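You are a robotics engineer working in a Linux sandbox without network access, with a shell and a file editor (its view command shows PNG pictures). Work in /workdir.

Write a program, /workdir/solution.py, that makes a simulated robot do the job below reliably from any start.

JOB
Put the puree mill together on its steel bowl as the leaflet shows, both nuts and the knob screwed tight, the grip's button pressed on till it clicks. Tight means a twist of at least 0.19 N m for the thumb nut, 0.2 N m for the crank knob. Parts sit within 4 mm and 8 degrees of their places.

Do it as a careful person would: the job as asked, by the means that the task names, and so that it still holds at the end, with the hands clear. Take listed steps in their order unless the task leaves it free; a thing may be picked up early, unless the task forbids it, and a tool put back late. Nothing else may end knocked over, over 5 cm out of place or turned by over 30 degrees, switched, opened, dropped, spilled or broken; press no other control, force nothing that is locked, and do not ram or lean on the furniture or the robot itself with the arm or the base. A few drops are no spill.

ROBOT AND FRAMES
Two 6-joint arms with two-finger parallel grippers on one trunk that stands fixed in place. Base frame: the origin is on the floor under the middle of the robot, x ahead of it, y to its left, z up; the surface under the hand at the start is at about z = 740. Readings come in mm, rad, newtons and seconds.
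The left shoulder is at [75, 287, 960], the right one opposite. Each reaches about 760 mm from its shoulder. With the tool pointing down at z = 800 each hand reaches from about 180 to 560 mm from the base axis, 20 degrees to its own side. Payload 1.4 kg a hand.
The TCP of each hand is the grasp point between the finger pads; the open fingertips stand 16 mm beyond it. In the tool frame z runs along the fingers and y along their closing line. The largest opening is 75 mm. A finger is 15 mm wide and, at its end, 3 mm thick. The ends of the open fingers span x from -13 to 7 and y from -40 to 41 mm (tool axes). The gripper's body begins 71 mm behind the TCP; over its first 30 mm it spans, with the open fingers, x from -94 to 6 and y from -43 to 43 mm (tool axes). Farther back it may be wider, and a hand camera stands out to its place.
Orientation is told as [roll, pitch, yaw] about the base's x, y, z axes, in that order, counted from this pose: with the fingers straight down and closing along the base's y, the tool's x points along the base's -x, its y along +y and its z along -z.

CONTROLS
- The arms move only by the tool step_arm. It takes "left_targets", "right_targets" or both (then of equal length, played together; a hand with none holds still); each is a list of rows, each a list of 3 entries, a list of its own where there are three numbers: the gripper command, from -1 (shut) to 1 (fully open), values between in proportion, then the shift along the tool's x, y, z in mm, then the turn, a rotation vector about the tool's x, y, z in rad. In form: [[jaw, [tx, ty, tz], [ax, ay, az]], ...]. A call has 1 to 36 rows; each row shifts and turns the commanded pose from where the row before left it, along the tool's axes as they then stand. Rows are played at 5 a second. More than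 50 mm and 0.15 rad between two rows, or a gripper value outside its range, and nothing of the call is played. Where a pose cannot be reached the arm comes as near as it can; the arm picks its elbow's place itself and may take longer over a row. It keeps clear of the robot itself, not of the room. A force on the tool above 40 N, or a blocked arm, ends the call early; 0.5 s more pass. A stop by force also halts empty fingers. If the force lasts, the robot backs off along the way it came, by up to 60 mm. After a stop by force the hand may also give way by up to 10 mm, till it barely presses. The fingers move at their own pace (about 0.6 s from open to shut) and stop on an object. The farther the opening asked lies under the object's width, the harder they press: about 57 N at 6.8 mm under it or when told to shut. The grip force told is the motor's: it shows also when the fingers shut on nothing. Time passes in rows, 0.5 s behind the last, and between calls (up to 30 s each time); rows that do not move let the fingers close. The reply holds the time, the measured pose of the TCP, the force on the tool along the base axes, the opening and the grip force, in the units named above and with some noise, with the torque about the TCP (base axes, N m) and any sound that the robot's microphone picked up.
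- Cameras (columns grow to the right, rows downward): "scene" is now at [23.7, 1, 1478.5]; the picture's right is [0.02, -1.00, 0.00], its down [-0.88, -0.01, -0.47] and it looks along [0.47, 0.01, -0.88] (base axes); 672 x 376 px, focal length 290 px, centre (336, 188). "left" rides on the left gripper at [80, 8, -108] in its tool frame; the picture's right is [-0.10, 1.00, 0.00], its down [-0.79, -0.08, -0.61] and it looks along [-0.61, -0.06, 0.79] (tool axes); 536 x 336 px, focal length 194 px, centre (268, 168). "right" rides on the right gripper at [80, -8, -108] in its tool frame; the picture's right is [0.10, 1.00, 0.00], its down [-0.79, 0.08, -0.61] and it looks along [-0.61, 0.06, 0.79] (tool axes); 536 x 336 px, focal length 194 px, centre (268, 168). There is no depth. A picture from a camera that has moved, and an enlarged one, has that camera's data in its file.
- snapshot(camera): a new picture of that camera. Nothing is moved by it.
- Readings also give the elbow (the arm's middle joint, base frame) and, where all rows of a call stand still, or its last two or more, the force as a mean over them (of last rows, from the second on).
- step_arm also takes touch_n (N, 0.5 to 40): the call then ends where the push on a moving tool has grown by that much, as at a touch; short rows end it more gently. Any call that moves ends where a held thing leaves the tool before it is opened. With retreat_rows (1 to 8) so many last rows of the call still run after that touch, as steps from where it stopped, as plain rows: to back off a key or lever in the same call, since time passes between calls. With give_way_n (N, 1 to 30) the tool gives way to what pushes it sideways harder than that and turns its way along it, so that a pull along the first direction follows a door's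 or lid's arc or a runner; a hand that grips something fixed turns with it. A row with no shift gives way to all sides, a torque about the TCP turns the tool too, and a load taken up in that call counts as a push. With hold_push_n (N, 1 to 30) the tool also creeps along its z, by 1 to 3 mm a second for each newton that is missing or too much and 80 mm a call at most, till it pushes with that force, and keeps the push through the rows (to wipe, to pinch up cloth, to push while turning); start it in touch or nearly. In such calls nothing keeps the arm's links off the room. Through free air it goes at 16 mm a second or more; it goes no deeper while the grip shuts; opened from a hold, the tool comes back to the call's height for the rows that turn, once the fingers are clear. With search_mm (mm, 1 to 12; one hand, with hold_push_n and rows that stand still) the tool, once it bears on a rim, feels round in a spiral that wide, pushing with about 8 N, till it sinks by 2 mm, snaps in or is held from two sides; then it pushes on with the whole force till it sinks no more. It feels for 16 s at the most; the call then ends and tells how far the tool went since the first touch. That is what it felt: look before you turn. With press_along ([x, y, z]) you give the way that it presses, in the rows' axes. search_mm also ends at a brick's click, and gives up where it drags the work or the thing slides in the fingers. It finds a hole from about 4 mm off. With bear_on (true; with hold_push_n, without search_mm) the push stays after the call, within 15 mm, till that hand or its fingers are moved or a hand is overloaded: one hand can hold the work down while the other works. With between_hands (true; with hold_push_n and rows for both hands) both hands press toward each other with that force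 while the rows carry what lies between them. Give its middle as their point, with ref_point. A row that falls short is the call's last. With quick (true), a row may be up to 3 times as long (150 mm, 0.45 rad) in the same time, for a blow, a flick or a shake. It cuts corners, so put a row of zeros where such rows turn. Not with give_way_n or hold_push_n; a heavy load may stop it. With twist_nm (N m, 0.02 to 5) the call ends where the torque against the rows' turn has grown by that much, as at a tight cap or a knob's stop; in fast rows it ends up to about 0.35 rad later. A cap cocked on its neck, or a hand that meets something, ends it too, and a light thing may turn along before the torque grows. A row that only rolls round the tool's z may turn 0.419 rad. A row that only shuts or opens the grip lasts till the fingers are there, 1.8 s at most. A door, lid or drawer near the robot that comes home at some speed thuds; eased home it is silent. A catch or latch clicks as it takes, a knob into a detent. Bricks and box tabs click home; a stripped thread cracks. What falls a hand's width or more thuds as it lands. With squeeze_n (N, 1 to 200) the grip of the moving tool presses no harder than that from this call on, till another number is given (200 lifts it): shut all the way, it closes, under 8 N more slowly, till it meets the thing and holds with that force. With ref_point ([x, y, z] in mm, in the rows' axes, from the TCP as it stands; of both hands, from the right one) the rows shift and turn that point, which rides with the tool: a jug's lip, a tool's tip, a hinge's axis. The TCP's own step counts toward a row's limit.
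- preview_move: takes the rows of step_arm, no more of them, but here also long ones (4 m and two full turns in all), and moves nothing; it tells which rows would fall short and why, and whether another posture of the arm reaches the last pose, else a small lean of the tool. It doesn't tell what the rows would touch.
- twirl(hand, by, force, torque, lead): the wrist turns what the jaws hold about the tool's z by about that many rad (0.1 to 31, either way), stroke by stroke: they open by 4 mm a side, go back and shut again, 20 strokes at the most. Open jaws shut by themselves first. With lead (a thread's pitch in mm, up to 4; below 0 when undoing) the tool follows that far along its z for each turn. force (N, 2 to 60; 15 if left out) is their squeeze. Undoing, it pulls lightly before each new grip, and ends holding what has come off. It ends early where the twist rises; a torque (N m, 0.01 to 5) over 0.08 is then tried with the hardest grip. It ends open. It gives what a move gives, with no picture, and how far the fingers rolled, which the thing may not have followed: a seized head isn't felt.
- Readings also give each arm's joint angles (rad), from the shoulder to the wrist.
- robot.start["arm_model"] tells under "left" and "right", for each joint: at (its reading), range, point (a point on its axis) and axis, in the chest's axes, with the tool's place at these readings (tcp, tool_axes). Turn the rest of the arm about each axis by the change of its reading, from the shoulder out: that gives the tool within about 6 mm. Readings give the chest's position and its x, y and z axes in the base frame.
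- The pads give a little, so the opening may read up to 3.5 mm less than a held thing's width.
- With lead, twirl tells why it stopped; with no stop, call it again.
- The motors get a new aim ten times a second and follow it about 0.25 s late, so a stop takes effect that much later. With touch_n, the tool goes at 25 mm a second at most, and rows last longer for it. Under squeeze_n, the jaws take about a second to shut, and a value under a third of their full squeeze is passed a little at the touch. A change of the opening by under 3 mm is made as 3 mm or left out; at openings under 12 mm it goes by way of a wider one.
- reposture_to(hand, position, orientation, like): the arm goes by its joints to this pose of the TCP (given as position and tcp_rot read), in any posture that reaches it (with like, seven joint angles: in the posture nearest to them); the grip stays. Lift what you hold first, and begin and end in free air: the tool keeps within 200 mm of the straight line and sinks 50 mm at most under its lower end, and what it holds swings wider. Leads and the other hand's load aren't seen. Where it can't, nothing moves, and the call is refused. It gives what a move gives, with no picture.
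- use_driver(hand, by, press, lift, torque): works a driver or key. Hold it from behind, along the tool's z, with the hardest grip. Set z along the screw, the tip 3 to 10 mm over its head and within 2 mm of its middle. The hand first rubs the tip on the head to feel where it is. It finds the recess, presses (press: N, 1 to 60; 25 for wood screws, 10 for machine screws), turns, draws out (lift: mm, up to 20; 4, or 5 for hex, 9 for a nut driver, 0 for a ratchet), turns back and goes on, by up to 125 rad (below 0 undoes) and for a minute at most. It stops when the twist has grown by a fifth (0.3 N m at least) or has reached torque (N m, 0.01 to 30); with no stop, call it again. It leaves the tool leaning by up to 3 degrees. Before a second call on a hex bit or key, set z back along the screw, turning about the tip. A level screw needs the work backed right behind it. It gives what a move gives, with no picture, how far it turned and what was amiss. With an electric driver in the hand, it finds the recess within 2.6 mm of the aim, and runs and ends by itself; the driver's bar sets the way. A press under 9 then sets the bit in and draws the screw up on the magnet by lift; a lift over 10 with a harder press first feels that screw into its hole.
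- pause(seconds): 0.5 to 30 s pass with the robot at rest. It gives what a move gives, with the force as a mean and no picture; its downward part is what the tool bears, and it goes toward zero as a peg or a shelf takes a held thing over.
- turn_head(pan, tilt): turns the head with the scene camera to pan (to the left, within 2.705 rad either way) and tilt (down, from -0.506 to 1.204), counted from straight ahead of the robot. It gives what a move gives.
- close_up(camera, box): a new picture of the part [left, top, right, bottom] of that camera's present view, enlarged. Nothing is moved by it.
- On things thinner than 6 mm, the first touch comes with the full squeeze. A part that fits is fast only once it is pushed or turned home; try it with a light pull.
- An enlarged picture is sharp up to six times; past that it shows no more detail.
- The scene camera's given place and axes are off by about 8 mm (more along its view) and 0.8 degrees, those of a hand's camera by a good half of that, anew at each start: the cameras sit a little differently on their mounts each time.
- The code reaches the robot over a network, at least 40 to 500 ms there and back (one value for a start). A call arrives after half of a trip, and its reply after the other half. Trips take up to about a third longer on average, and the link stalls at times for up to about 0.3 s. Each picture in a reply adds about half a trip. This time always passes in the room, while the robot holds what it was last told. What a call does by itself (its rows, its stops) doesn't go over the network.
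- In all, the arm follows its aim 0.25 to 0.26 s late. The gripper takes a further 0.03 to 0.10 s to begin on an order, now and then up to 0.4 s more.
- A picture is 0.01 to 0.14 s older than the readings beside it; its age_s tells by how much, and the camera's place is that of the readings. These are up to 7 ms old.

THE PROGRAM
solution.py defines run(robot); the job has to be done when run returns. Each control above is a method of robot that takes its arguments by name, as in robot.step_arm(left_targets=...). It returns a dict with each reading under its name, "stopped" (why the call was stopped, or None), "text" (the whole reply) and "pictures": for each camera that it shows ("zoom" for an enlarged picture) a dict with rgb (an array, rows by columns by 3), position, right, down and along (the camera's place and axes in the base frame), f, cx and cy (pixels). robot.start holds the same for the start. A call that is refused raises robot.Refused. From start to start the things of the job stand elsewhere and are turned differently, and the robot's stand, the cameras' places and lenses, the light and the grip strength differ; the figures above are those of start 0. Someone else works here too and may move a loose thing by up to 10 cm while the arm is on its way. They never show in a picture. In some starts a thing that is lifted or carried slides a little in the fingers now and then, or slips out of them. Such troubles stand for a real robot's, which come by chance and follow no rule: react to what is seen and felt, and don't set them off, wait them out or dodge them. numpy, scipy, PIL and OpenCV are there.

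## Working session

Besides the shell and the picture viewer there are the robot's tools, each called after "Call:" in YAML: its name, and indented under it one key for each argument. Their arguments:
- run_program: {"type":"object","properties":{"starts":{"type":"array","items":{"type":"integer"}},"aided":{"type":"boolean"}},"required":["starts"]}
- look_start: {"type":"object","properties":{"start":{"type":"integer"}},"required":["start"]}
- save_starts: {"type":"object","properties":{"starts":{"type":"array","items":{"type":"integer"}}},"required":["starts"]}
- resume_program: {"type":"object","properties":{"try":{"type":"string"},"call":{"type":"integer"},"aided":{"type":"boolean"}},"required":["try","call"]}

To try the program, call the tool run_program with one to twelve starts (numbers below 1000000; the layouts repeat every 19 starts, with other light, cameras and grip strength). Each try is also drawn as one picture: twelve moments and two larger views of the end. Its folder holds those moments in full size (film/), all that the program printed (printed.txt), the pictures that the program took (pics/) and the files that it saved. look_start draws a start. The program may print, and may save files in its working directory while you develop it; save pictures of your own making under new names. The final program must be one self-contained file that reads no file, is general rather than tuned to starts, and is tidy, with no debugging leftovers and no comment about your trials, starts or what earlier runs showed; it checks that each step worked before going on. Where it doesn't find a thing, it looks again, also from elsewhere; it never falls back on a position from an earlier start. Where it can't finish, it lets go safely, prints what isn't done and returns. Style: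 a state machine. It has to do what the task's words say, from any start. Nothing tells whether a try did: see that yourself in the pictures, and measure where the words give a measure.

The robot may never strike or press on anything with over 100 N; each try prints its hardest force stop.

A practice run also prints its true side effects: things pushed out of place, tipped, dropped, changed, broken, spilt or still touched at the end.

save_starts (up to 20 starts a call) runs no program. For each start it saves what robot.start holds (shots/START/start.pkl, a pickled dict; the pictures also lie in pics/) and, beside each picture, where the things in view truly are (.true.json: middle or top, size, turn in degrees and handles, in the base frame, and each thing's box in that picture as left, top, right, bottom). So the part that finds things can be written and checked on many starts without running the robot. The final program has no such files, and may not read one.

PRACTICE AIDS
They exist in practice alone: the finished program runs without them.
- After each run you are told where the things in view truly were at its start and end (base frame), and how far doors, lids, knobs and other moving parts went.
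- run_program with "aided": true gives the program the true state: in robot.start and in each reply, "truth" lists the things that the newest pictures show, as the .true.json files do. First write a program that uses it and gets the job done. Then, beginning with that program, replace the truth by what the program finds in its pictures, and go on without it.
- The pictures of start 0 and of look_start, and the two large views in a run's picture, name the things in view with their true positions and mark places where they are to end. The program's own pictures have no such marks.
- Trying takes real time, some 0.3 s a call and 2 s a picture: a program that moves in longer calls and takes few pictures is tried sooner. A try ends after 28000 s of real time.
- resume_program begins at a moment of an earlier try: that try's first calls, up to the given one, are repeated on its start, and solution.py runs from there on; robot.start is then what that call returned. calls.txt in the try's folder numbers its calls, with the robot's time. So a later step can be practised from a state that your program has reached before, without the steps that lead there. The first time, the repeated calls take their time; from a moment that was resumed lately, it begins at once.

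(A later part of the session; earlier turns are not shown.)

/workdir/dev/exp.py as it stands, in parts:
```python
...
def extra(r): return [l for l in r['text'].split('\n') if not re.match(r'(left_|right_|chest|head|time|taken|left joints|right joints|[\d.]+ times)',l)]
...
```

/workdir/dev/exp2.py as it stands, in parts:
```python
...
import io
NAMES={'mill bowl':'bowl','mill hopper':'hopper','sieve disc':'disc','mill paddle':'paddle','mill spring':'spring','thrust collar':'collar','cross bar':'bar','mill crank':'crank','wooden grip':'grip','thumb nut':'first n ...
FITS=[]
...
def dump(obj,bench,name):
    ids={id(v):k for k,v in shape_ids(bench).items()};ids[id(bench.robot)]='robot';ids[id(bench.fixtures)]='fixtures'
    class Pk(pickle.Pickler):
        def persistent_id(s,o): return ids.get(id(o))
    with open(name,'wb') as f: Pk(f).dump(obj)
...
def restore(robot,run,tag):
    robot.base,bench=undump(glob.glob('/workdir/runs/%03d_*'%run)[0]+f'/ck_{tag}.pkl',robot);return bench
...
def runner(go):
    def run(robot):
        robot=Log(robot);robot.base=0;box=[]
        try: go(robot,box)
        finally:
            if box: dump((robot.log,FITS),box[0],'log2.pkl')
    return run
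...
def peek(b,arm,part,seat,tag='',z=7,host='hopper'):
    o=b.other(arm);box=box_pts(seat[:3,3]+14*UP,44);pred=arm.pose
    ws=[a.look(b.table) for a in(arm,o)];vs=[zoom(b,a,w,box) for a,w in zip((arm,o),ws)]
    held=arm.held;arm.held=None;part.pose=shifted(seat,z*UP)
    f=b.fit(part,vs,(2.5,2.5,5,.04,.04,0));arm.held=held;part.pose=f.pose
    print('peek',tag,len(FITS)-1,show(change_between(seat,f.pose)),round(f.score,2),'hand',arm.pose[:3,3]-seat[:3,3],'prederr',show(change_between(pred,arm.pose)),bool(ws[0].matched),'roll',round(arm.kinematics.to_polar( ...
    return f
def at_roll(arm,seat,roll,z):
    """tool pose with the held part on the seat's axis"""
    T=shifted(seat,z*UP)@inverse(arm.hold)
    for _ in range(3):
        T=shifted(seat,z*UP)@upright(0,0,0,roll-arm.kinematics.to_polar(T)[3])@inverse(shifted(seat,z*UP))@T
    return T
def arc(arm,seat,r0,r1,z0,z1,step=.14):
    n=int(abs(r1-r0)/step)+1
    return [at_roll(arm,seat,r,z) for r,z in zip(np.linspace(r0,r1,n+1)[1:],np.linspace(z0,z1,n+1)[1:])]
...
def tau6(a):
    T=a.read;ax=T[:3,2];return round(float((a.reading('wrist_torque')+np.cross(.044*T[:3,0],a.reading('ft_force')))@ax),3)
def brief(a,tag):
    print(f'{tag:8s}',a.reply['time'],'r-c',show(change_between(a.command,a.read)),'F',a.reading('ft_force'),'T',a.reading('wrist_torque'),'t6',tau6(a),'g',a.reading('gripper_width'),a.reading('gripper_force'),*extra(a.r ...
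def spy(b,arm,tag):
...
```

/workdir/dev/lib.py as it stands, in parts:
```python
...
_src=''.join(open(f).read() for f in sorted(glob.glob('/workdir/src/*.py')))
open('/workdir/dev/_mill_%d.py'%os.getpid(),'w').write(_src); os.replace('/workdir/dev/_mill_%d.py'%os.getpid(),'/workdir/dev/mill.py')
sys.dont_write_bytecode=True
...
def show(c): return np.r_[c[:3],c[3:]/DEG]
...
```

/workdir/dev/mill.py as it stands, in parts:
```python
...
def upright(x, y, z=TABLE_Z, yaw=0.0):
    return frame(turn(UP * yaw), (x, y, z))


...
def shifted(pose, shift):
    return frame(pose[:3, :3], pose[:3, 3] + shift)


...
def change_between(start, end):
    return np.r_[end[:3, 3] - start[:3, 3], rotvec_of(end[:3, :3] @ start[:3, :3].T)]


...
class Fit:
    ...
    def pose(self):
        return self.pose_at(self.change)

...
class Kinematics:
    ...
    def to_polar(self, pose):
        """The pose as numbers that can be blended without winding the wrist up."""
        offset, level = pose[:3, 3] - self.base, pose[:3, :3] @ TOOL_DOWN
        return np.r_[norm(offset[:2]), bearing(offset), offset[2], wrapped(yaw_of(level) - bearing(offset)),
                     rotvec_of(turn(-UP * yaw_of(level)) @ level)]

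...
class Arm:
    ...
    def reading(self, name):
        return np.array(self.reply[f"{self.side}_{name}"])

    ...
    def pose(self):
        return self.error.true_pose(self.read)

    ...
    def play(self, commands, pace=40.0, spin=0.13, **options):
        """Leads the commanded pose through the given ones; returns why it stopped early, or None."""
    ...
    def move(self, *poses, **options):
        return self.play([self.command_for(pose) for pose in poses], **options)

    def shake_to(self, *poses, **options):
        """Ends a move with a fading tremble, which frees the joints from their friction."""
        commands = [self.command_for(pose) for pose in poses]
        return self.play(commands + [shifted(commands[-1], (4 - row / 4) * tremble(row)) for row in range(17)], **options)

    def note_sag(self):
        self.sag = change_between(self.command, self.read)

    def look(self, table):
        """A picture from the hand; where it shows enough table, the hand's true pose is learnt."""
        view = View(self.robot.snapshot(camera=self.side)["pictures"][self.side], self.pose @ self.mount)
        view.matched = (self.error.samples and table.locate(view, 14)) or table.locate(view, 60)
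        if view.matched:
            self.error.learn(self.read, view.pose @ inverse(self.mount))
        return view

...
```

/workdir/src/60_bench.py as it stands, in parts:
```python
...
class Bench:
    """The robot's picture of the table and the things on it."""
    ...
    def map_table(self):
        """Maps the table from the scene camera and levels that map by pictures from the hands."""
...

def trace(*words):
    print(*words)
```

Call:
resume_program:
  try: "021_start0"
  call: 427
  aided: true

```text
start 0: the program ran to its end; ended at 819 s after 55 calls; force stops 0; side effects: mill hopper is still touched; picture: runs/022_start0/film.png
truly, at the start (base frame, mm): mill bowl middle [409.0, 15.0, 777.0], turned -110.0 degrees; mill hopper middle [498.0, 348.0, 782.0], turned -159.0 degrees; sieve disc middle [540.0, -158.0, 757.0], turned 81.0 degrees; mill paddle middle [549.0, -321.0, 788.0], turned -41.0 degrees; mill spring middle [216.0, -21.0, 747.0], turned 135.0 degrees; thrust collar middle [404.0, -171.0, 743.0], turned 120.0 degrees; cross bar middle [261.0, 206.0, 757.0], turned -125.0 degrees; mill crank middle [310.0, -121.0, 767.0], turned -83.0 degrees; wooden grip middle [220.0, -223.0, 757.0], turned -119.0 degrees; thumb nut middle [387.0, 147.0, 747.0], turned -9.0 degrees; thumb nut middle [514.0, 171.0, 747.0], turned -157.0 degrees; crank knob middle [233.0, -377.0, 747.0], turned 168.0 degrees; grip button middle [325.0, -198.0, 747.0], turned -38.0 degrees; bar rest middle [261.0, 206.0, 747.0], turned -125.0 degrees
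truly, at the end (base frame, mm): mill bowl middle [354.0, 7.0, 777.0], turned -110.0 degrees; mill hopper middle [354.0, 7.0, 842.0], turned 84.0 degrees; sieve disc middle [355.0, 8.0, 821.0], turned 106.0 degrees; mill paddle middle [355.0, 8.0, 854.0], turned 54.0 degrees; mill spring middle [355.0, 9.0, 852.0], turned -122.0 degrees; thrust collar middle [355.0, 9.0, 862.0], turned 149.0 degrees; cross bar middle [355.0, 7.0, 869.0], turned 84.0 degrees; mill crank middle [310.0, -121.0, 767.0], turned -83.0 degrees; wooden grip middle [220.0, -223.0, 757.0], turned -119.0 degrees; thumb nut middle [363.0, 92.0, 879.0], turned -50.0 degrees; thumb nut middle [514.0, 171.0, 747.0], turned -157.0 degrees; crank knob middle [233.0, -377.0, 747.0], turned 168.0 degrees; grip button middle [325.0, -198.0, 747.0], turned -38.0 degrees; bar rest middle [261.0, 206.0, 747.0], turned -125.0 degrees; leaflet middle [749.0, 81.0, 873.0], turned -92.0 degrees
0.316 g 24.4 57.0 [(353.0, 7.0, 842.0, 84.0), (362.0, 93.0, 879.0, -15.0)]
tw0.12  723.1 roll 24.5 [-2.   0.7 -1.  -0.   0.1  2.6] F [-0.3 -1.  -0.2] Tz 0.31 t6 -0.35 g 24.4 57.0 [(353.0, 7.0, 842.0, 84.0), (362.0, 93.0, 879.0, -17.0)]
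relax   724.1 roll 25.8 [-1.   1.7 -1.   0.2  0.1 -1.1] F [-4.3  2.6  1. ] Tz -0.15 t6 0.22 g 24.4 56.8 [(353.0, 7.0, 842.0, 84.0), (362.0, 93.0, 879.0, -17.0)]
open    725.3 roll 26.2 [-0.9  1.3 -1.   0.2 -0.  -0.7] F [ 1.8 -0.6  0.2] Tz -0.07 t6 0.06 g 42.6 0.0 [(353.0, 7.0, 842.0, 84.0), (362.0, 93.0, 879.0, -17.0)]
shut    735.4 roll 28.5 [-0.2  1.9  0.3  0.4  0.   0. ] F [-1.6  0.9  0.1] Tz 0.03 t6 -0.001 g 24.4 56.7 [(353.0, 7.0, 842.0, 84.0), (362.0, 93.0, 879.0, -17.0)]
nm0.15  736.7 roll 28.3 [0. 0. 0. 0. 0. 0.] F [ 1.7 -1.1  1.2] Tz 0.01 t6 -0.045 g 24.4 57.3 [(354.0, 7.0, 842.0, 84.0), (362.0, 93.0, 879.0, -17.0)] stopped in row 3 (left hand): the torque grew by the amount asked; the commanded pose is now the measured one
open    737.9 roll 28.1 [-0.3  0.2 -0.2  0.   0.1 -0.1] F [ 2.3 -0.4 -0.2] Tz -0.01 t6 0.011 g 42.3 0.0 [(354.0, 7.0, 842.0, 84.0), (362.0, 93.0, 879.0, -17.0)]
shut    748.5 roll 28.3 [-0.5  0.7 -0.3  0.2 -0.3 -0.1] F [ 0.5 -0.3 -0.2] Tz -0.03 t6 0.023 g 24.4 57.2 [(354.0, 7.0, 842.0, 84.0), (362.0, 93.0, 879.0, -17.0)]
nm0.3   750.5 roll 26.6 [0. 0. 0. 0. 0. 0.] F [-0.9 -0.5  0.2] Tz 0.0 t6 -0.03 g 24.4 57.6 [(354.0, 7.0, 842.0, 84.0), (363.0, 93.0, 879.0, -19.0)] stopped in row 4 (left hand): the torque grew by the amount asked; the commanded pose is now the measured one
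open    751.6 roll 26.6 [-0.1 -0.1  0.1  0.   0.   0. ] F [-1.3  0.4 -1. ] Tz -0.01 t6 0.014 g 42.3 0.0 [(354.0, 7.0, 842.0, 84.0), (363.0, 93.0, 879.0, -19.0)]
twirl0.3 798.5 roll -2.1 [0. 0. 0. 0. 0. 0.] F [-1.5  1.7 -0.4] Tz 0.02 t6 -0.006 g 75.0 0.1 [(354.0, 7.0, 842.0, 84.0), (363.0, 92.0, 879.0, -50.0)] fingers rolled: 0.559 strokes: 2 stopped: the twist at the wrist rose to the torque asked for
open    799.7 roll -2.1 [-0.1 -0.3  0.  -0.1 -0.1 -0.1] F [-0.9  0.4 -0.4] Tz 0.0 t6 -0.013 g 42.0 0.0 [(354.0, 7.0, 842.0, 84.0), (363.0, 92.0, 879.0, -50.0)]
twirl0.8 817.7 roll -27.5 [0. 0. 0. 0. 0. 0.] F [ 1.9 -1.8  1.3] Tz 0.07 t6 -0.027 g 38.6 0.1 [(354.0, 7.0, 842.0, 84.0), (363.0, 92.0, 879.0, -50.0)] fingers rolled: 0.995 strokes: 1
open    819.2 roll -28.1 [-2.1  2.  -0.3  0.6  0.7 -0.5] F [-0.4  0.5  0.6] Tz 0.05 t6 -0.056 g 42.6 0.0 [(354.0, 7.0, 842.0, 84.0), (363.0, 92.0, 879.0, -50.0)]
== checkpoint tight call 482
```

```bash
cd /workdir; cat runs/022_start0/printed.txt | cut -c1-420 | head -12
```

```text
peek 0 0 [-2.23  0.09  0.05 -0.98  0.28  0.  ] 0.67 hand [ 2.21  1.37 22.34] prederr [-0.08 -0.02 -0.12  0.   -0.04  0.01] True roll 1.79 [([353.0, 7.0, 842.0], 84.0, 0), ([362.0, 93.0, 879.0], -13.0, 0)]
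shut    719.2 roll 28.5 [-1.4  1.5 -0.7  0.2  0.3 -0.1] F [0.4 0.5 0.2] Tz 0.0 t6 0.027 g 24.4 57.2 [(353.0, 7.0, 842.0, 84.0), (362.0, 93.0, 879.0, -13.0)]
tw0.03  720.2 roll 28.3 [-1.9  0.9 -0.9  0.2  0.3  1.3] F [-1.   0.3  1.1] Tz 0.14 t6 -0.131 g 24.4 56.9 [(353.0, 7.0, 842.0, 84.0), (362.0, 93.0, 879.0, -13.0)]
tw0.06  721.2 roll 27.4 [-2.1  0.4 -1.   0.1  0.3  2. ] F [-2.   0.   1.1] Tz 0.19 t6 -0.203 g 24.4 56.6 [(353.0, 7.0, 842.0, 84.0), (362.0, 93.0, 879.0, -14.0)]
tw0.09  722.2 roll 26.3 [-1.9  0.8 -1.  -0.   0.2  2.7] F [ 0.2 -1.7 -0.5] Tz 0.25 t6 -0.316 g 24.4 57.0 [(353.0, 7.0, 842.0, 84.0), (362.0, 93.0, 879.0, -15.0)]
tw0.12  723.1 roll 24.5 [-2.   0.7 -1.  -0.   0.1  2.6] F [-0.3 -1.  -0.2] Tz 0.31 t6 -0.35 g 24.4 57.0 [(353.0, 7.0, 842.0, 84.0), (362.0, 93.0, 879.0, -17.0)]
relax   724.1 roll 25.8 [-1.   1.7 -1.   0.2  0.1 -1.1] F [-4.3  2.6  1. ] Tz -0.15 t6 0.22 g 24.4 56.8 [(353.0, 7.0, 842.0, 84.0), (362.0, 93.0, 879.0, -17.0)]
open    725.3 roll 26.2 [-0.9  1.3 -1.   0.2 -0.  -0.7] F [ 1.8 -0.6  0.2] Tz -0.07 t6 0.06 g 42.6 0.0 [(353.0, 7.0, 842.0, 84.0), (362.0, 93.0, 879.0, -17.0)]
shut    735.4 roll 28.5 [-0.2  1.9  0.3  0.4  0.   0. ] F [-1.6  0.9  0.1] Tz 0.03 t6 -0.001 g 24.4 56.7 [(353.0, 7.0, 842.0, 84.0), (362.0, 93.0, 879.0, -17.0)]
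nm0.15  736.7 roll 28.3 [0. 0. 0. 0. 0. 0.] F [ 1.7 -1.1  1.2] Tz 0.01 t6 -0.045 g 24.4 57.3 [(354.0, 7.0, 842.0, 84.0), (362.0, 93.0, 879.0, -17.0)] stopped in row 3 (left hand): the torque grew by the amount asked; the commanded pose is now the measured one
open    737.9 roll 28.1 [-0.3  0.2 -0.2  0.   0.1 -0.1] F [ 2.3 -0.4 -0.2] Tz -0.01 t6 0.011 g 42.3 0.0 [(354.0, 7.0, 842.0, 84.0), (362.0, 93.0, 879.0, -17.0)]
shut    748.5 roll 28.3 [-0.5  0.7 -0.3  0.2 -0.3 -0.1] F [ 0.5 -0.3 -0.2] Tz -0.03 t6 0.023 g 24.4 57.2 [(354.0, 7.0, 842.0, 84.0), (362.0, 93.0, 879.0, -17.0)]
```

```bash
cd /workdir; cat > solution.py <<'EOF'
import sys; sys.path.insert(0,'/workdir/dev')
from exp2 import *
def go(robot,box):
    b=restore(robot,21,'seated');box.append(b);L,R=b.arms;p=b.parts
    A=L;O=R;part=p['first nut'];W=1.8
    seat=p['hopper'].pose@upright(86,0,72)
    def nut(tag):
        r=robot.snapshot(camera=O.side);d=[x for x in r.get('truth',[]) if x['centre'][2]>758 and x['name'] in('thumb nut',)]
        print(f'{tag:4s}',round(A.kinematics.to_polar(A.pose)[3]/DEG,1),np.round(show(change_between(A.command,A.read)),1)[[0,1,5]],'Tz',A.reading('wrist_torque')[2],tau6(A),'g',A.reading('gripper_width'),[x['yaw'] for x in d],*extra(A.reply))
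    f=peek(b,A,part,seat,0,0);seat=shifted(seat,(f.pose[:3,3]-seat[:3,3])*(1,1,0))
    A.hold[0,3]=-1.5
    def centre(r):
        A.move(*arc(A,seat,A.kinematics.to_polar(A.pose)[3],r,0,0,.4),spin=.44,quick=True)
        A.shake_to(at_roll(A,seat,r,-1));A.note_sag();A.look(b.table);A.move(at_roll(A,seat,r,-1))
    centre(.5)
    A.opening=0;A.play([A.command]);nut('shut')
    for r in (.6,.8,1.,1.3,1.6,*np.arange(1.45,-1.8,-.149)):
        s=A.move(at_roll(A,seat,r,-1),spin=.1499);nut('')
        if s: break
    A.opening=42;A.play([A.command]);nut('open')
run=runner(go)
EOF
cd dev; python3 mock.py | tail -1 | cut -c1-200
```

```text
open -96.2 [ 0.  0. -0.] Tz 0.05 -0.078 g 42.00000000000001 [] 
```

Call:
resume_program:
  try: "021_start0"
  call: 427
  aided: true

```text
start 0: the program ran to its end; ended at 744 s after 66 calls; force stops 0; side effects: mill hopper is still touched; picture: runs/023_start0/film.png
truly, at the start (base frame, mm): mill bowl middle [409.0, 15.0, 777.0], turned -110.0 degrees; mill hopper middle [498.0, 348.0, 782.0], turned -159.0 degrees; sieve disc middle [540.0, -158.0, 757.0], turned 81.0 degrees; mill paddle middle [549.0, -321.0, 788.0], turned -41.0 degrees; mill spring middle [216.0, -21.0, 747.0], turned 135.0 degrees; thrust collar middle [404.0, -171.0, 743.0], turned 120.0 degrees; cross bar middle [261.0, 206.0, 757.0], turned -125.0 degrees; mill crank middle [310.0, -121.0, 767.0], turned -83.0 degrees; wooden grip middle [220.0, -223.0, 757.0], turned -119.0 degrees; thumb nut middle [387.0, 147.0, 747.0], turned -9.0 degrees; thumb nut middle [514.0, 171.0, 747.0], turned -157.0 degrees; crank knob middle [233.0, -377.0, 747.0], turned 168.0 degrees; grip button middle [325.0, -198.0, 747.0], turned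 -38.0 degrees; bar rest middle [261.0, 206.0, 747.0], turned -125.0 degrees
truly, at the end (base frame, mm): mill bowl middle [354.0, 7.0, 777.0], turned -110.0 degrees; mill hopper middle [355.0, 7.0, 842.0], turned 84.0 degrees; sieve disc middle [355.0, 8.0, 821.0], turned 106.0 degrees; mill paddle middle [355.0, 8.0, 854.0], turned 53.0 degrees; mill spring middle [356.0, 9.0, 852.0], turned -123.0 degrees; thrust collar middle [355.0, 9.0, 862.0], turned 149.0 degrees; cross bar middle [355.0, 8.0, 869.0], turned 84.0 degrees; mill crank middle [310.0, -121.0, 767.0], turned -83.0 degrees; wooden grip middle [220.0, -223.0, 757.0], turned -119.0 degrees; thumb nut middle [364.0, 93.0, 879.0], turned -39.0 degrees; thumb nut middle [514.0, 171.0, 747.0], turned -157.0 degrees; crank knob middle [233.0, -377.0, 747.0], turned 168.0 degrees; grip button middle [325.0, -198.0, 747.0], turned -38.0 degrees; bar rest middle [261.0, 206.0, 747.0], turned -125.0 degrees; leaflet middle [749.0, 81.0, 873.0], turned -92.0 degrees
peek 0 0 [-2.11  0.1   0.09 -0.95  0.23  0.  ] 0.68 hand [ 2.29  1.31 22.48] prederr [ 0.   -0.08  0.02  0.02 -0.01  0.01] True roll 1.79 [([353.0, 7.0, 842.0], 84.0, 0), ([362.0, 93.0, 879.0], -13.0, 0)]
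shut 28.5 [-1.5  1.1 -0.2] Tz 0.02 -0.063 g 24.4 [-13.0]
     32.5 [-0.   2.  -1.7] Tz -0.15 0.141 g 24.4 [-13.0]
     44.6 [ 0.2  2.5 -0.9] Tz -0.1 -0.042 g 24.1 [-2.0]
     56.2 [ 0.1  2.9 -0.8] Tz 0.0 0.098 g 24.1 [9.0]
     73.6 [-0.1  3.2 -0.5] Tz -0.05 -0.273 g 24.1 [26.0]
     91.2 [-0.9  3.3 -0.1] Tz -0.08 -0.168 g 24.1 [43.0]
     83.5 [-0.9  3.   0.7] Tz 0.09 -0.175 g 24.1 [36.0]
     74.8 [-0.4  3.3  0.7] Tz 0.13 -0.352 g 24.1 [27.0]
     66.5 [-0.   3.1  0.9] Tz 0.1 -0.371 g 24.1 [19.0]
     58.1 [-1.4  2.2  0.7] Tz 0.06 0.1 g 24.1 [10.0]
     49.3 [-0.9  2.2  0.6] Tz 0.1 0.096 g 24.1 [1.0]
     41.4 [-0.8  1.4  1.1] Tz 0.1 -0.181 g 24.1 [-7.0]
     33.5 [-0.5  1.1  1.8] Tz 0.26 -0.404 g 24.1 [-14.0]
     26.2 [-0.4  0.3  2.9] Tz 0.4 -0.499 g 24.1 [-22.0]
     18.5 [-1.1  1.   3.7] Tz 0.65 -0.614 g 24.1 [-29.0]
     10.4 [0.4 0.2 4.2] Tz 0.7 -0.759 g 24.4 [-34.0]
     1.5 [0.1 0.5 3.9] Tz 0.51 -0.56 g 24.6 [-36.0]
     -8.8 [-0.2  0.3  2. ] Tz 0.24 -0.212 g 24.6 [-36.0]
     -17.0 [ 0.6 -0.6  2.3] Tz 0.34 -0.244 g 24.1 [-36.0]
     -23.6 [ 0.7 -0.8  4.2] Tz 0.57 -0.481 g 24.4 [-37.0]
     -33.3 [-0.1  0.6  3.1] Tz 0.44 -0.303 g 24.6 [-37.0]
     -43.4 [-0.5  0.1  1.6] Tz 0.18 -0.266 g 24.4 [-37.0]
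     -49.9 [-0.5 -0.8  3.4] Tz 0.61 -0.331 g 24.1 [-37.0]
     -57.8 [-0.8  0.   4.1] Tz 0.53 -0.535 g 24.6 [-38.0]
     -68.0 [-0.4  0.7  2.5] Tz 0.33 -0.164 g 24.6 [-38.0]
     -77.2 [-1.1 -0.2  1.7] Tz 0.19 -0.049 g 24.1 [-38.0]
     -83.6 [-1.6  0.2  3.8] Tz 0.66 -0.839 g 24.4 [-38.0]
     -93.2 [-0.9  0.5  2.9] Tz 0.49 -0.303 g 24.6 [-39.0]
open -95.7 [-2.4  1.6  0.5] Tz 0.07 -0.129 g 41.7 [-39.0]
```

```bash
cd /workdir; cat runs/023_start0/printed.txt | cut -c1-420 | head -4
```

```text
peek 0 0 [-2.11  0.1   0.09 -0.95  0.23  0.  ] 0.68 hand [ 2.29  1.31 22.48] prederr [ 0.   -0.08  0.02  0.02 -0.01  0.01] True roll 1.79 [([353.0, 7.0, 842.0], 84.0, 0), ([362.0, 93.0, 879.0], -13.0, 0)]
shut 28.5 [-1.5  1.1 -0.2] Tz 0.02 -0.063 g 24.4 [-13.0]
     32.5 [-0.   2.  -1.7] Tz -0.15 0.141 g 24.4 [-13.0]
     44.6 [ 0.2  2.5 -0.9] Tz -0.1 -0.042 g 24.1 [-2.0]
```

```bash
cd /workdir; cat > solution.py <<'EOF'
import sys; sys.path.insert(0,'/workdir/dev')
from exp2 import *
def run(robot):
    robot=Log(robot);robot.base=0;t=time.time()
    b=Bench(robot);sights=b.map_table()
    tr={}
    for e in robot.log:
        for x in e[2].get('truth',[]): tr[x['name'],tuple(x.get('centre',()))]=x
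    dump((b,sights,list(tr.values())),b,'survey.pkl');print('wall',time.strftime('%X'),round(time.time()-t),b.arms[1].reply['time'],len(sights))
EOF
sed -i 's/^def trace(\*words):/def trace(*words):/' src/60_bench.py
```

```text
(no output)
```

Call:
run_program:
  starts: [20,21,22,23]
  aided: true

```text
start 20: the program ran to its end; ended at 32 s after 24 calls; force stops 0; side effects: none; picture: runs/024_start20/film.png
truly, at the start (base frame, mm): mill bowl middle [510.0, 14.0, 777.0], turned 91.0 degrees; mill hopper middle [484.0, 294.0, 782.0], turned 96.0 degrees; sieve disc middle [542.0, -210.0, 757.0], turned -74.0 degrees; mill paddle middle [451.0, -372.0, 788.0], turned -28.0 degrees; mill spring middle [362.0, -202.0, 747.0], turned -149.0 degrees; thrust collar middle [307.0, -12.0, 743.0], turned 173.0 degrees; cross bar middle [350.0, 163.0, 757.0], turned -93.0 degrees; mill crank middle [479.0, 157.0, 767.0], turned 175.0 degrees; wooden grip middle [340.0, -86.0, 757.0], turned -17.0 degrees; thumb nut middle [402.0, 40.0, 747.0], turned 179.0 degrees; thumb nut middle [611.0, -75.0, 747.0], turned 29.0 degrees; crank knob middle [272.0, -175.0, 747.0], turned -84.0 degrees; grip button middle [470.0, -98.0, 747.0], turned 159.0 degrees; bar rest middle [350.0, 163.0, 747.0], turned -93.0 degrees
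truly, at the end (base frame, mm): mill bowl middle [510.0, 14.0, 777.0], turned 91.0 degrees; mill hopper middle [484.0, 294.0, 782.0], turned 96.0 degrees; sieve disc middle [542.0, -210.0, 757.0], turned -74.0 degrees; mill paddle middle [451.0, -372.0, 788.0], turned -28.0 degrees; mill spring middle [362.0, -202.0, 747.0], turned -149.0 degrees; thrust collar middle [307.0, -12.0, 743.0], turned 173.0 degrees; cross bar middle [350.0, 163.0, 757.0], turned -93.0 degrees; mill crank middle [479.0, 157.0, 767.0], turned 175.0 degrees; wooden grip middle [340.0, -86.0, 757.0], turned -17.0 degrees; thumb nut middle [402.0, 40.0, 747.0], turned 179.0 degrees; thumb nut middle [611.0, -75.0, 747.0], turned 29.0 degrees; crank knob middle [272.0, -175.0, 747.0], turned -84.0 degrees; grip button middle [470.0, -98.0, 747.0], turned 159.0 degrees; bar rest middle [350.0, 163.0, 747.0], turned -93.0 degrees
fingers left [-5.44 -1.4   3.21  0.   -0.   -0.  ] 0.9062484101256512
fingers left [ 0.19  0.28  0.1   0.   -0.    0.  ] 0.8706438795307588
fingers right [ 1.47 -3.13  0.81 -0.   -0.01 -0.  ] 0.9044971296198456
fingers right [ 0.36 -0.07  0.28 -0.   -0.   -0.  ] 0.8932464920798849
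wall 03:56:05 22 32.4 3

start 21: the program ran to its end; ended at 27 s after 24 calls; force stops 0; side effects: none; picture: runs/024_start21/film.png
truly, at the start (base frame, mm): mill bowl middle [451.0, -72.0, 777.0], turned -70.0 degrees; mill hopper middle [509.0, 217.0, 782.0], turned 170.0 degrees; sieve disc middle [534.0, -304.0, 757.0], turned 75.0 degrees; mill paddle middle [421.0, -471.0, 788.0], turned 45.0 degrees; mill spring middle [337.0, -20.0, 747.0], turned 112.0 degrees; thrust collar middle [357.0, 52.0, 743.0], turned -100.0 degrees; cross bar middle [308.0, 194.0, 757.0], turned -110.0 degrees; mill crank middle [306.0, -228.0, 767.0], turned -24.0 degrees; wooden grip middle [271.0, -338.0, 757.0], turned 176.0 degrees; thumb nut middle [300.0, -131.0, 747.0], turned -29.0 degrees; thumb nut middle [586.0, -4.0, 747.0], turned 179.0 degrees; crank knob middle [397.0, -252.0, 747.0], turned 175.0 degrees; grip button middle [289.0, -282.0, 747.0], turned -48.0 degrees; bar rest middle [308.0, 194.0, 747.0], turned -110.0 degrees
truly, at the end (base frame, mm): mill bowl middle [451.0, -72.0, 777.0], turned -70.0 degrees; mill hopper middle [509.0, 217.0, 782.0], turned 170.0 degrees; sieve disc middle [534.0, -304.0, 757.0], turned 75.0 degrees; mill paddle middle [421.0, -471.0, 788.0], turned 45.0 degrees; mill spring middle [337.0, -20.0, 747.0], turned 112.0 degrees; thrust collar middle [357.0, 52.0, 743.0], turned -100.0 degrees; cross bar middle [308.0, 194.0, 757.0], turned -110.0 degrees; mill crank middle [306.0, -228.0, 767.0], turned -24.0 degrees; wooden grip middle [271.0, -338.0, 757.0], turned 176.0 degrees; thumb nut middle [300.0, -131.0, 747.0], turned -29.0 degrees; thumb nut middle [586.0, -4.0, 747.0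], turned 179.0 degrees; crank knob middle [397.0, -252.0, 747.0], turned 175.0 degrees; grip button middle [289.0, -282.0, 747.0], turned -48.0 degrees; bar rest middle [308.0, 194.0, 747.0], turned -110.0 degrees
fingers left [ 5.58  6.77 -6.83 -0.   -0.    0.  ] 0.905469592597314
fingers left [ 0.27 -0.    0.11 -0.   -0.    0.  ] 0.8832064334398543
fingers right [ 0.71 -3.33  1.51 -0.   -0.    0.  ] 0.8951897830491505
fingers right [ 0.37  0.14  0.17  0.   -0.    0.  ] 0.859192789620998
wall 03:56:03 20 27.1 4

start 22: the program ran to its end; ended at 24 s after 24 calls; force stops 0; side effects: none; picture: runs/024_start22/film.png
truly, at the start (base frame, mm): mill bowl middle [513.0, -78.0, 777.0], turned 92.0 degrees; mill hopper middle [600.0, 189.0, 782.0], turned -112.0 degrees; sieve disc middle [623.0, -251.0, 757.0], turned -93.0 degrees; mill paddle middle [548.0, -437.0, 788.0], turned -21.0 degrees; mill spring middle [407.0, -171.0, 747.0], turned -1.0 degrees; thrust collar middle [438.0, -390.0, 743.0], turned -74.0 degrees; cross bar middle [431.0, 134.0, 757.0], turned -101.0 degrees; mill crank middle [635.0, 15.0, 767.0], turned -71.0 degrees; wooden grip middle [401.0, -107.0, 757.0], turned 163.0 degrees; thumb nut middle [356.0, -45.0, 747.0], turned 58.0 degrees; thumb nut middle [353.0, 92.0, 747.0], turned 28.0 degrees; crank knob middle [326.0, -187.0, 747.0], turned 61.0 degrees; grip button middle [627.0, -338.0, 747.0], turned -105.0 degrees; bar rest middle [431.0, 134.0, 747.0], turned -101.0 degrees
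truly, at the end (base frame, mm): mill bowl middle [513.0, -78.0, 777.0], turned 92.0 degrees; mill hopper middle [600.0, 189.0, 782.0], turned -112.0 degrees; sieve disc middle [623.0, -251.0, 757.0], turned -93.0 degrees; mill paddle middle [548.0, -437.0, 788.0], turned -21.0 degrees; mill spring middle [407.0, -171.0, 747.0], turned -1.0 degrees; thrust collar middle [438.0, -390.0, 743.0], turned -74.0 degrees; cross bar middle [431.0, 134.0, 757.0], turned -101.0 degrees; mill crank middle [635.0, 15.0, 767.0], turned -71.0 degrees; wooden grip middle [401.0, -107.0, 757.0], turned 163.0 degrees; thumb nut middle [356.0, -45.0, 747.0], turned 58.0 degrees; thumb nut middle [353.0, 92.0, 747.0], turned 28.0 degrees; crank knob middle [326.0, -187.0, 747.0], turned 61.0 degrees; grip button middle [627.0, -338.0, 747.0], turned -105.0 degrees; bar rest middle [431.0, 134.0, 747.0], turned -101.0 degrees
fingers left [-1.4   0.02 -4.71  0.   -0.01 -0.  ] 0.8957230034926926
fingers left [ 0.38  0.03  0.22  0.   -0.   -0.  ] 0.9022891533758953
fingers right [-1.94 -4.17  5.27 -0.   -0.   -0.  ] 0.912978769629567
fingers right [ 0.15 -0.07  0.06 -0.   -0.   -0.  ] 0.9114651236158325
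wall 03:56:01 18 23.5 4

start 23: the program ran to its end; ended at 34 s after 24 calls; force stops 0; side effects: none; picture: runs/024_start23/film.png
truly, at the start (base frame, mm): mill bowl middle [567.0, -27.0, 777.0], turned -110.0 degrees; mill hopper middle [551.0, 203.0, 782.0], turned 89.0 degrees; sieve disc middle [581.0, -203.0, 757.0], turned -92.0 degrees; mill paddle middle [520.0, -352.0, 788.0], turned 8.0 degrees; mill spring middle [331.0, -21.0, 747.0], turned 127.0 degrees; thrust collar middle [370.0, -74.0, 743.0], turned -141.0 degrees; cross bar middle [358.0, 142.0, 757.0], turned -116.0 degrees; mill crank middle [412.0, -471.0, 767.0], turned -119.0 degrees; wooden grip middle [634.0, -325.0, 757.0], turned -91.0 degrees; thumb nut middle [359.0, -175.0, 747.0], turned 133.0 degrees; thumb nut middle [427.0, -127.0, 747.0], turned -128.0 degrees; crank knob middle [440.0, -215.0, 747.0], turned -134.0 degrees; grip button middle [488.0, -498.0, 747.0], turned -164.0 degrees; bar rest middle [358.0, 142.0, 747.0], turned -116.0 degrees
truly, at the end (base frame, mm): mill bowl middle [567.0, -27.0, 777.0], turned -110.0 degrees; mill hopper middle [551.0, 203.0, 782.0], turned 89.0 degrees; sieve disc middle [581.0, -203.0, 757.0], turned -92.0 degrees; mill paddle middle [520.0, -352.0, 788.0], turned 8.0 degrees; mill spring middle [331.0, -21.0, 747.0], turned 127.0 degrees; thrust collar middle [370.0, -74.0, 743.0], turned -141.0 degrees; cross bar middle [358.0, 142.0, 757.0], turned -116.0 degrees; mill crank middle [412.0, -471.0, 767.0], turned -119.0 degrees; wooden grip middle [634.0, -325.0, 757.0], turned -91.0 degrees; thumb nut middle [359.0, -175.0, 747.0], turned 133.0 degrees; thumb nut middle [427.0, -127.0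, 747.0], turned -128.0 degrees; crank knob middle [440.0, -215.0, 747.0], turned -134.0 degrees; grip button middle [488.0, -498.0, 747.0], turned -164.0 degrees; bar rest middle [358.0, 142.0, 747.0], turned -116.0 degrees
fingers left [ 0.65  1.24  1.71  0.   -0.01 -0.  ] 0.908033713536407
fingers left [ 0.37 -0.04  0.22 -0.   -0.   -0.  ] 0.9276344529646753
fingers right [-3.55 -2.6   6.75 -0.   -0.01  0.  ] 0.9034660470036197
fingers right [ 0.34 -0.05  0.27 -0.   -0.   -0.  ] 0.9148701147439475
wall 03:56:06 23 33.9 4
```

```bash
ls /workdir/runs | tail -4
```

```text
024_start20
024_start21
024_start22
024_start23
```

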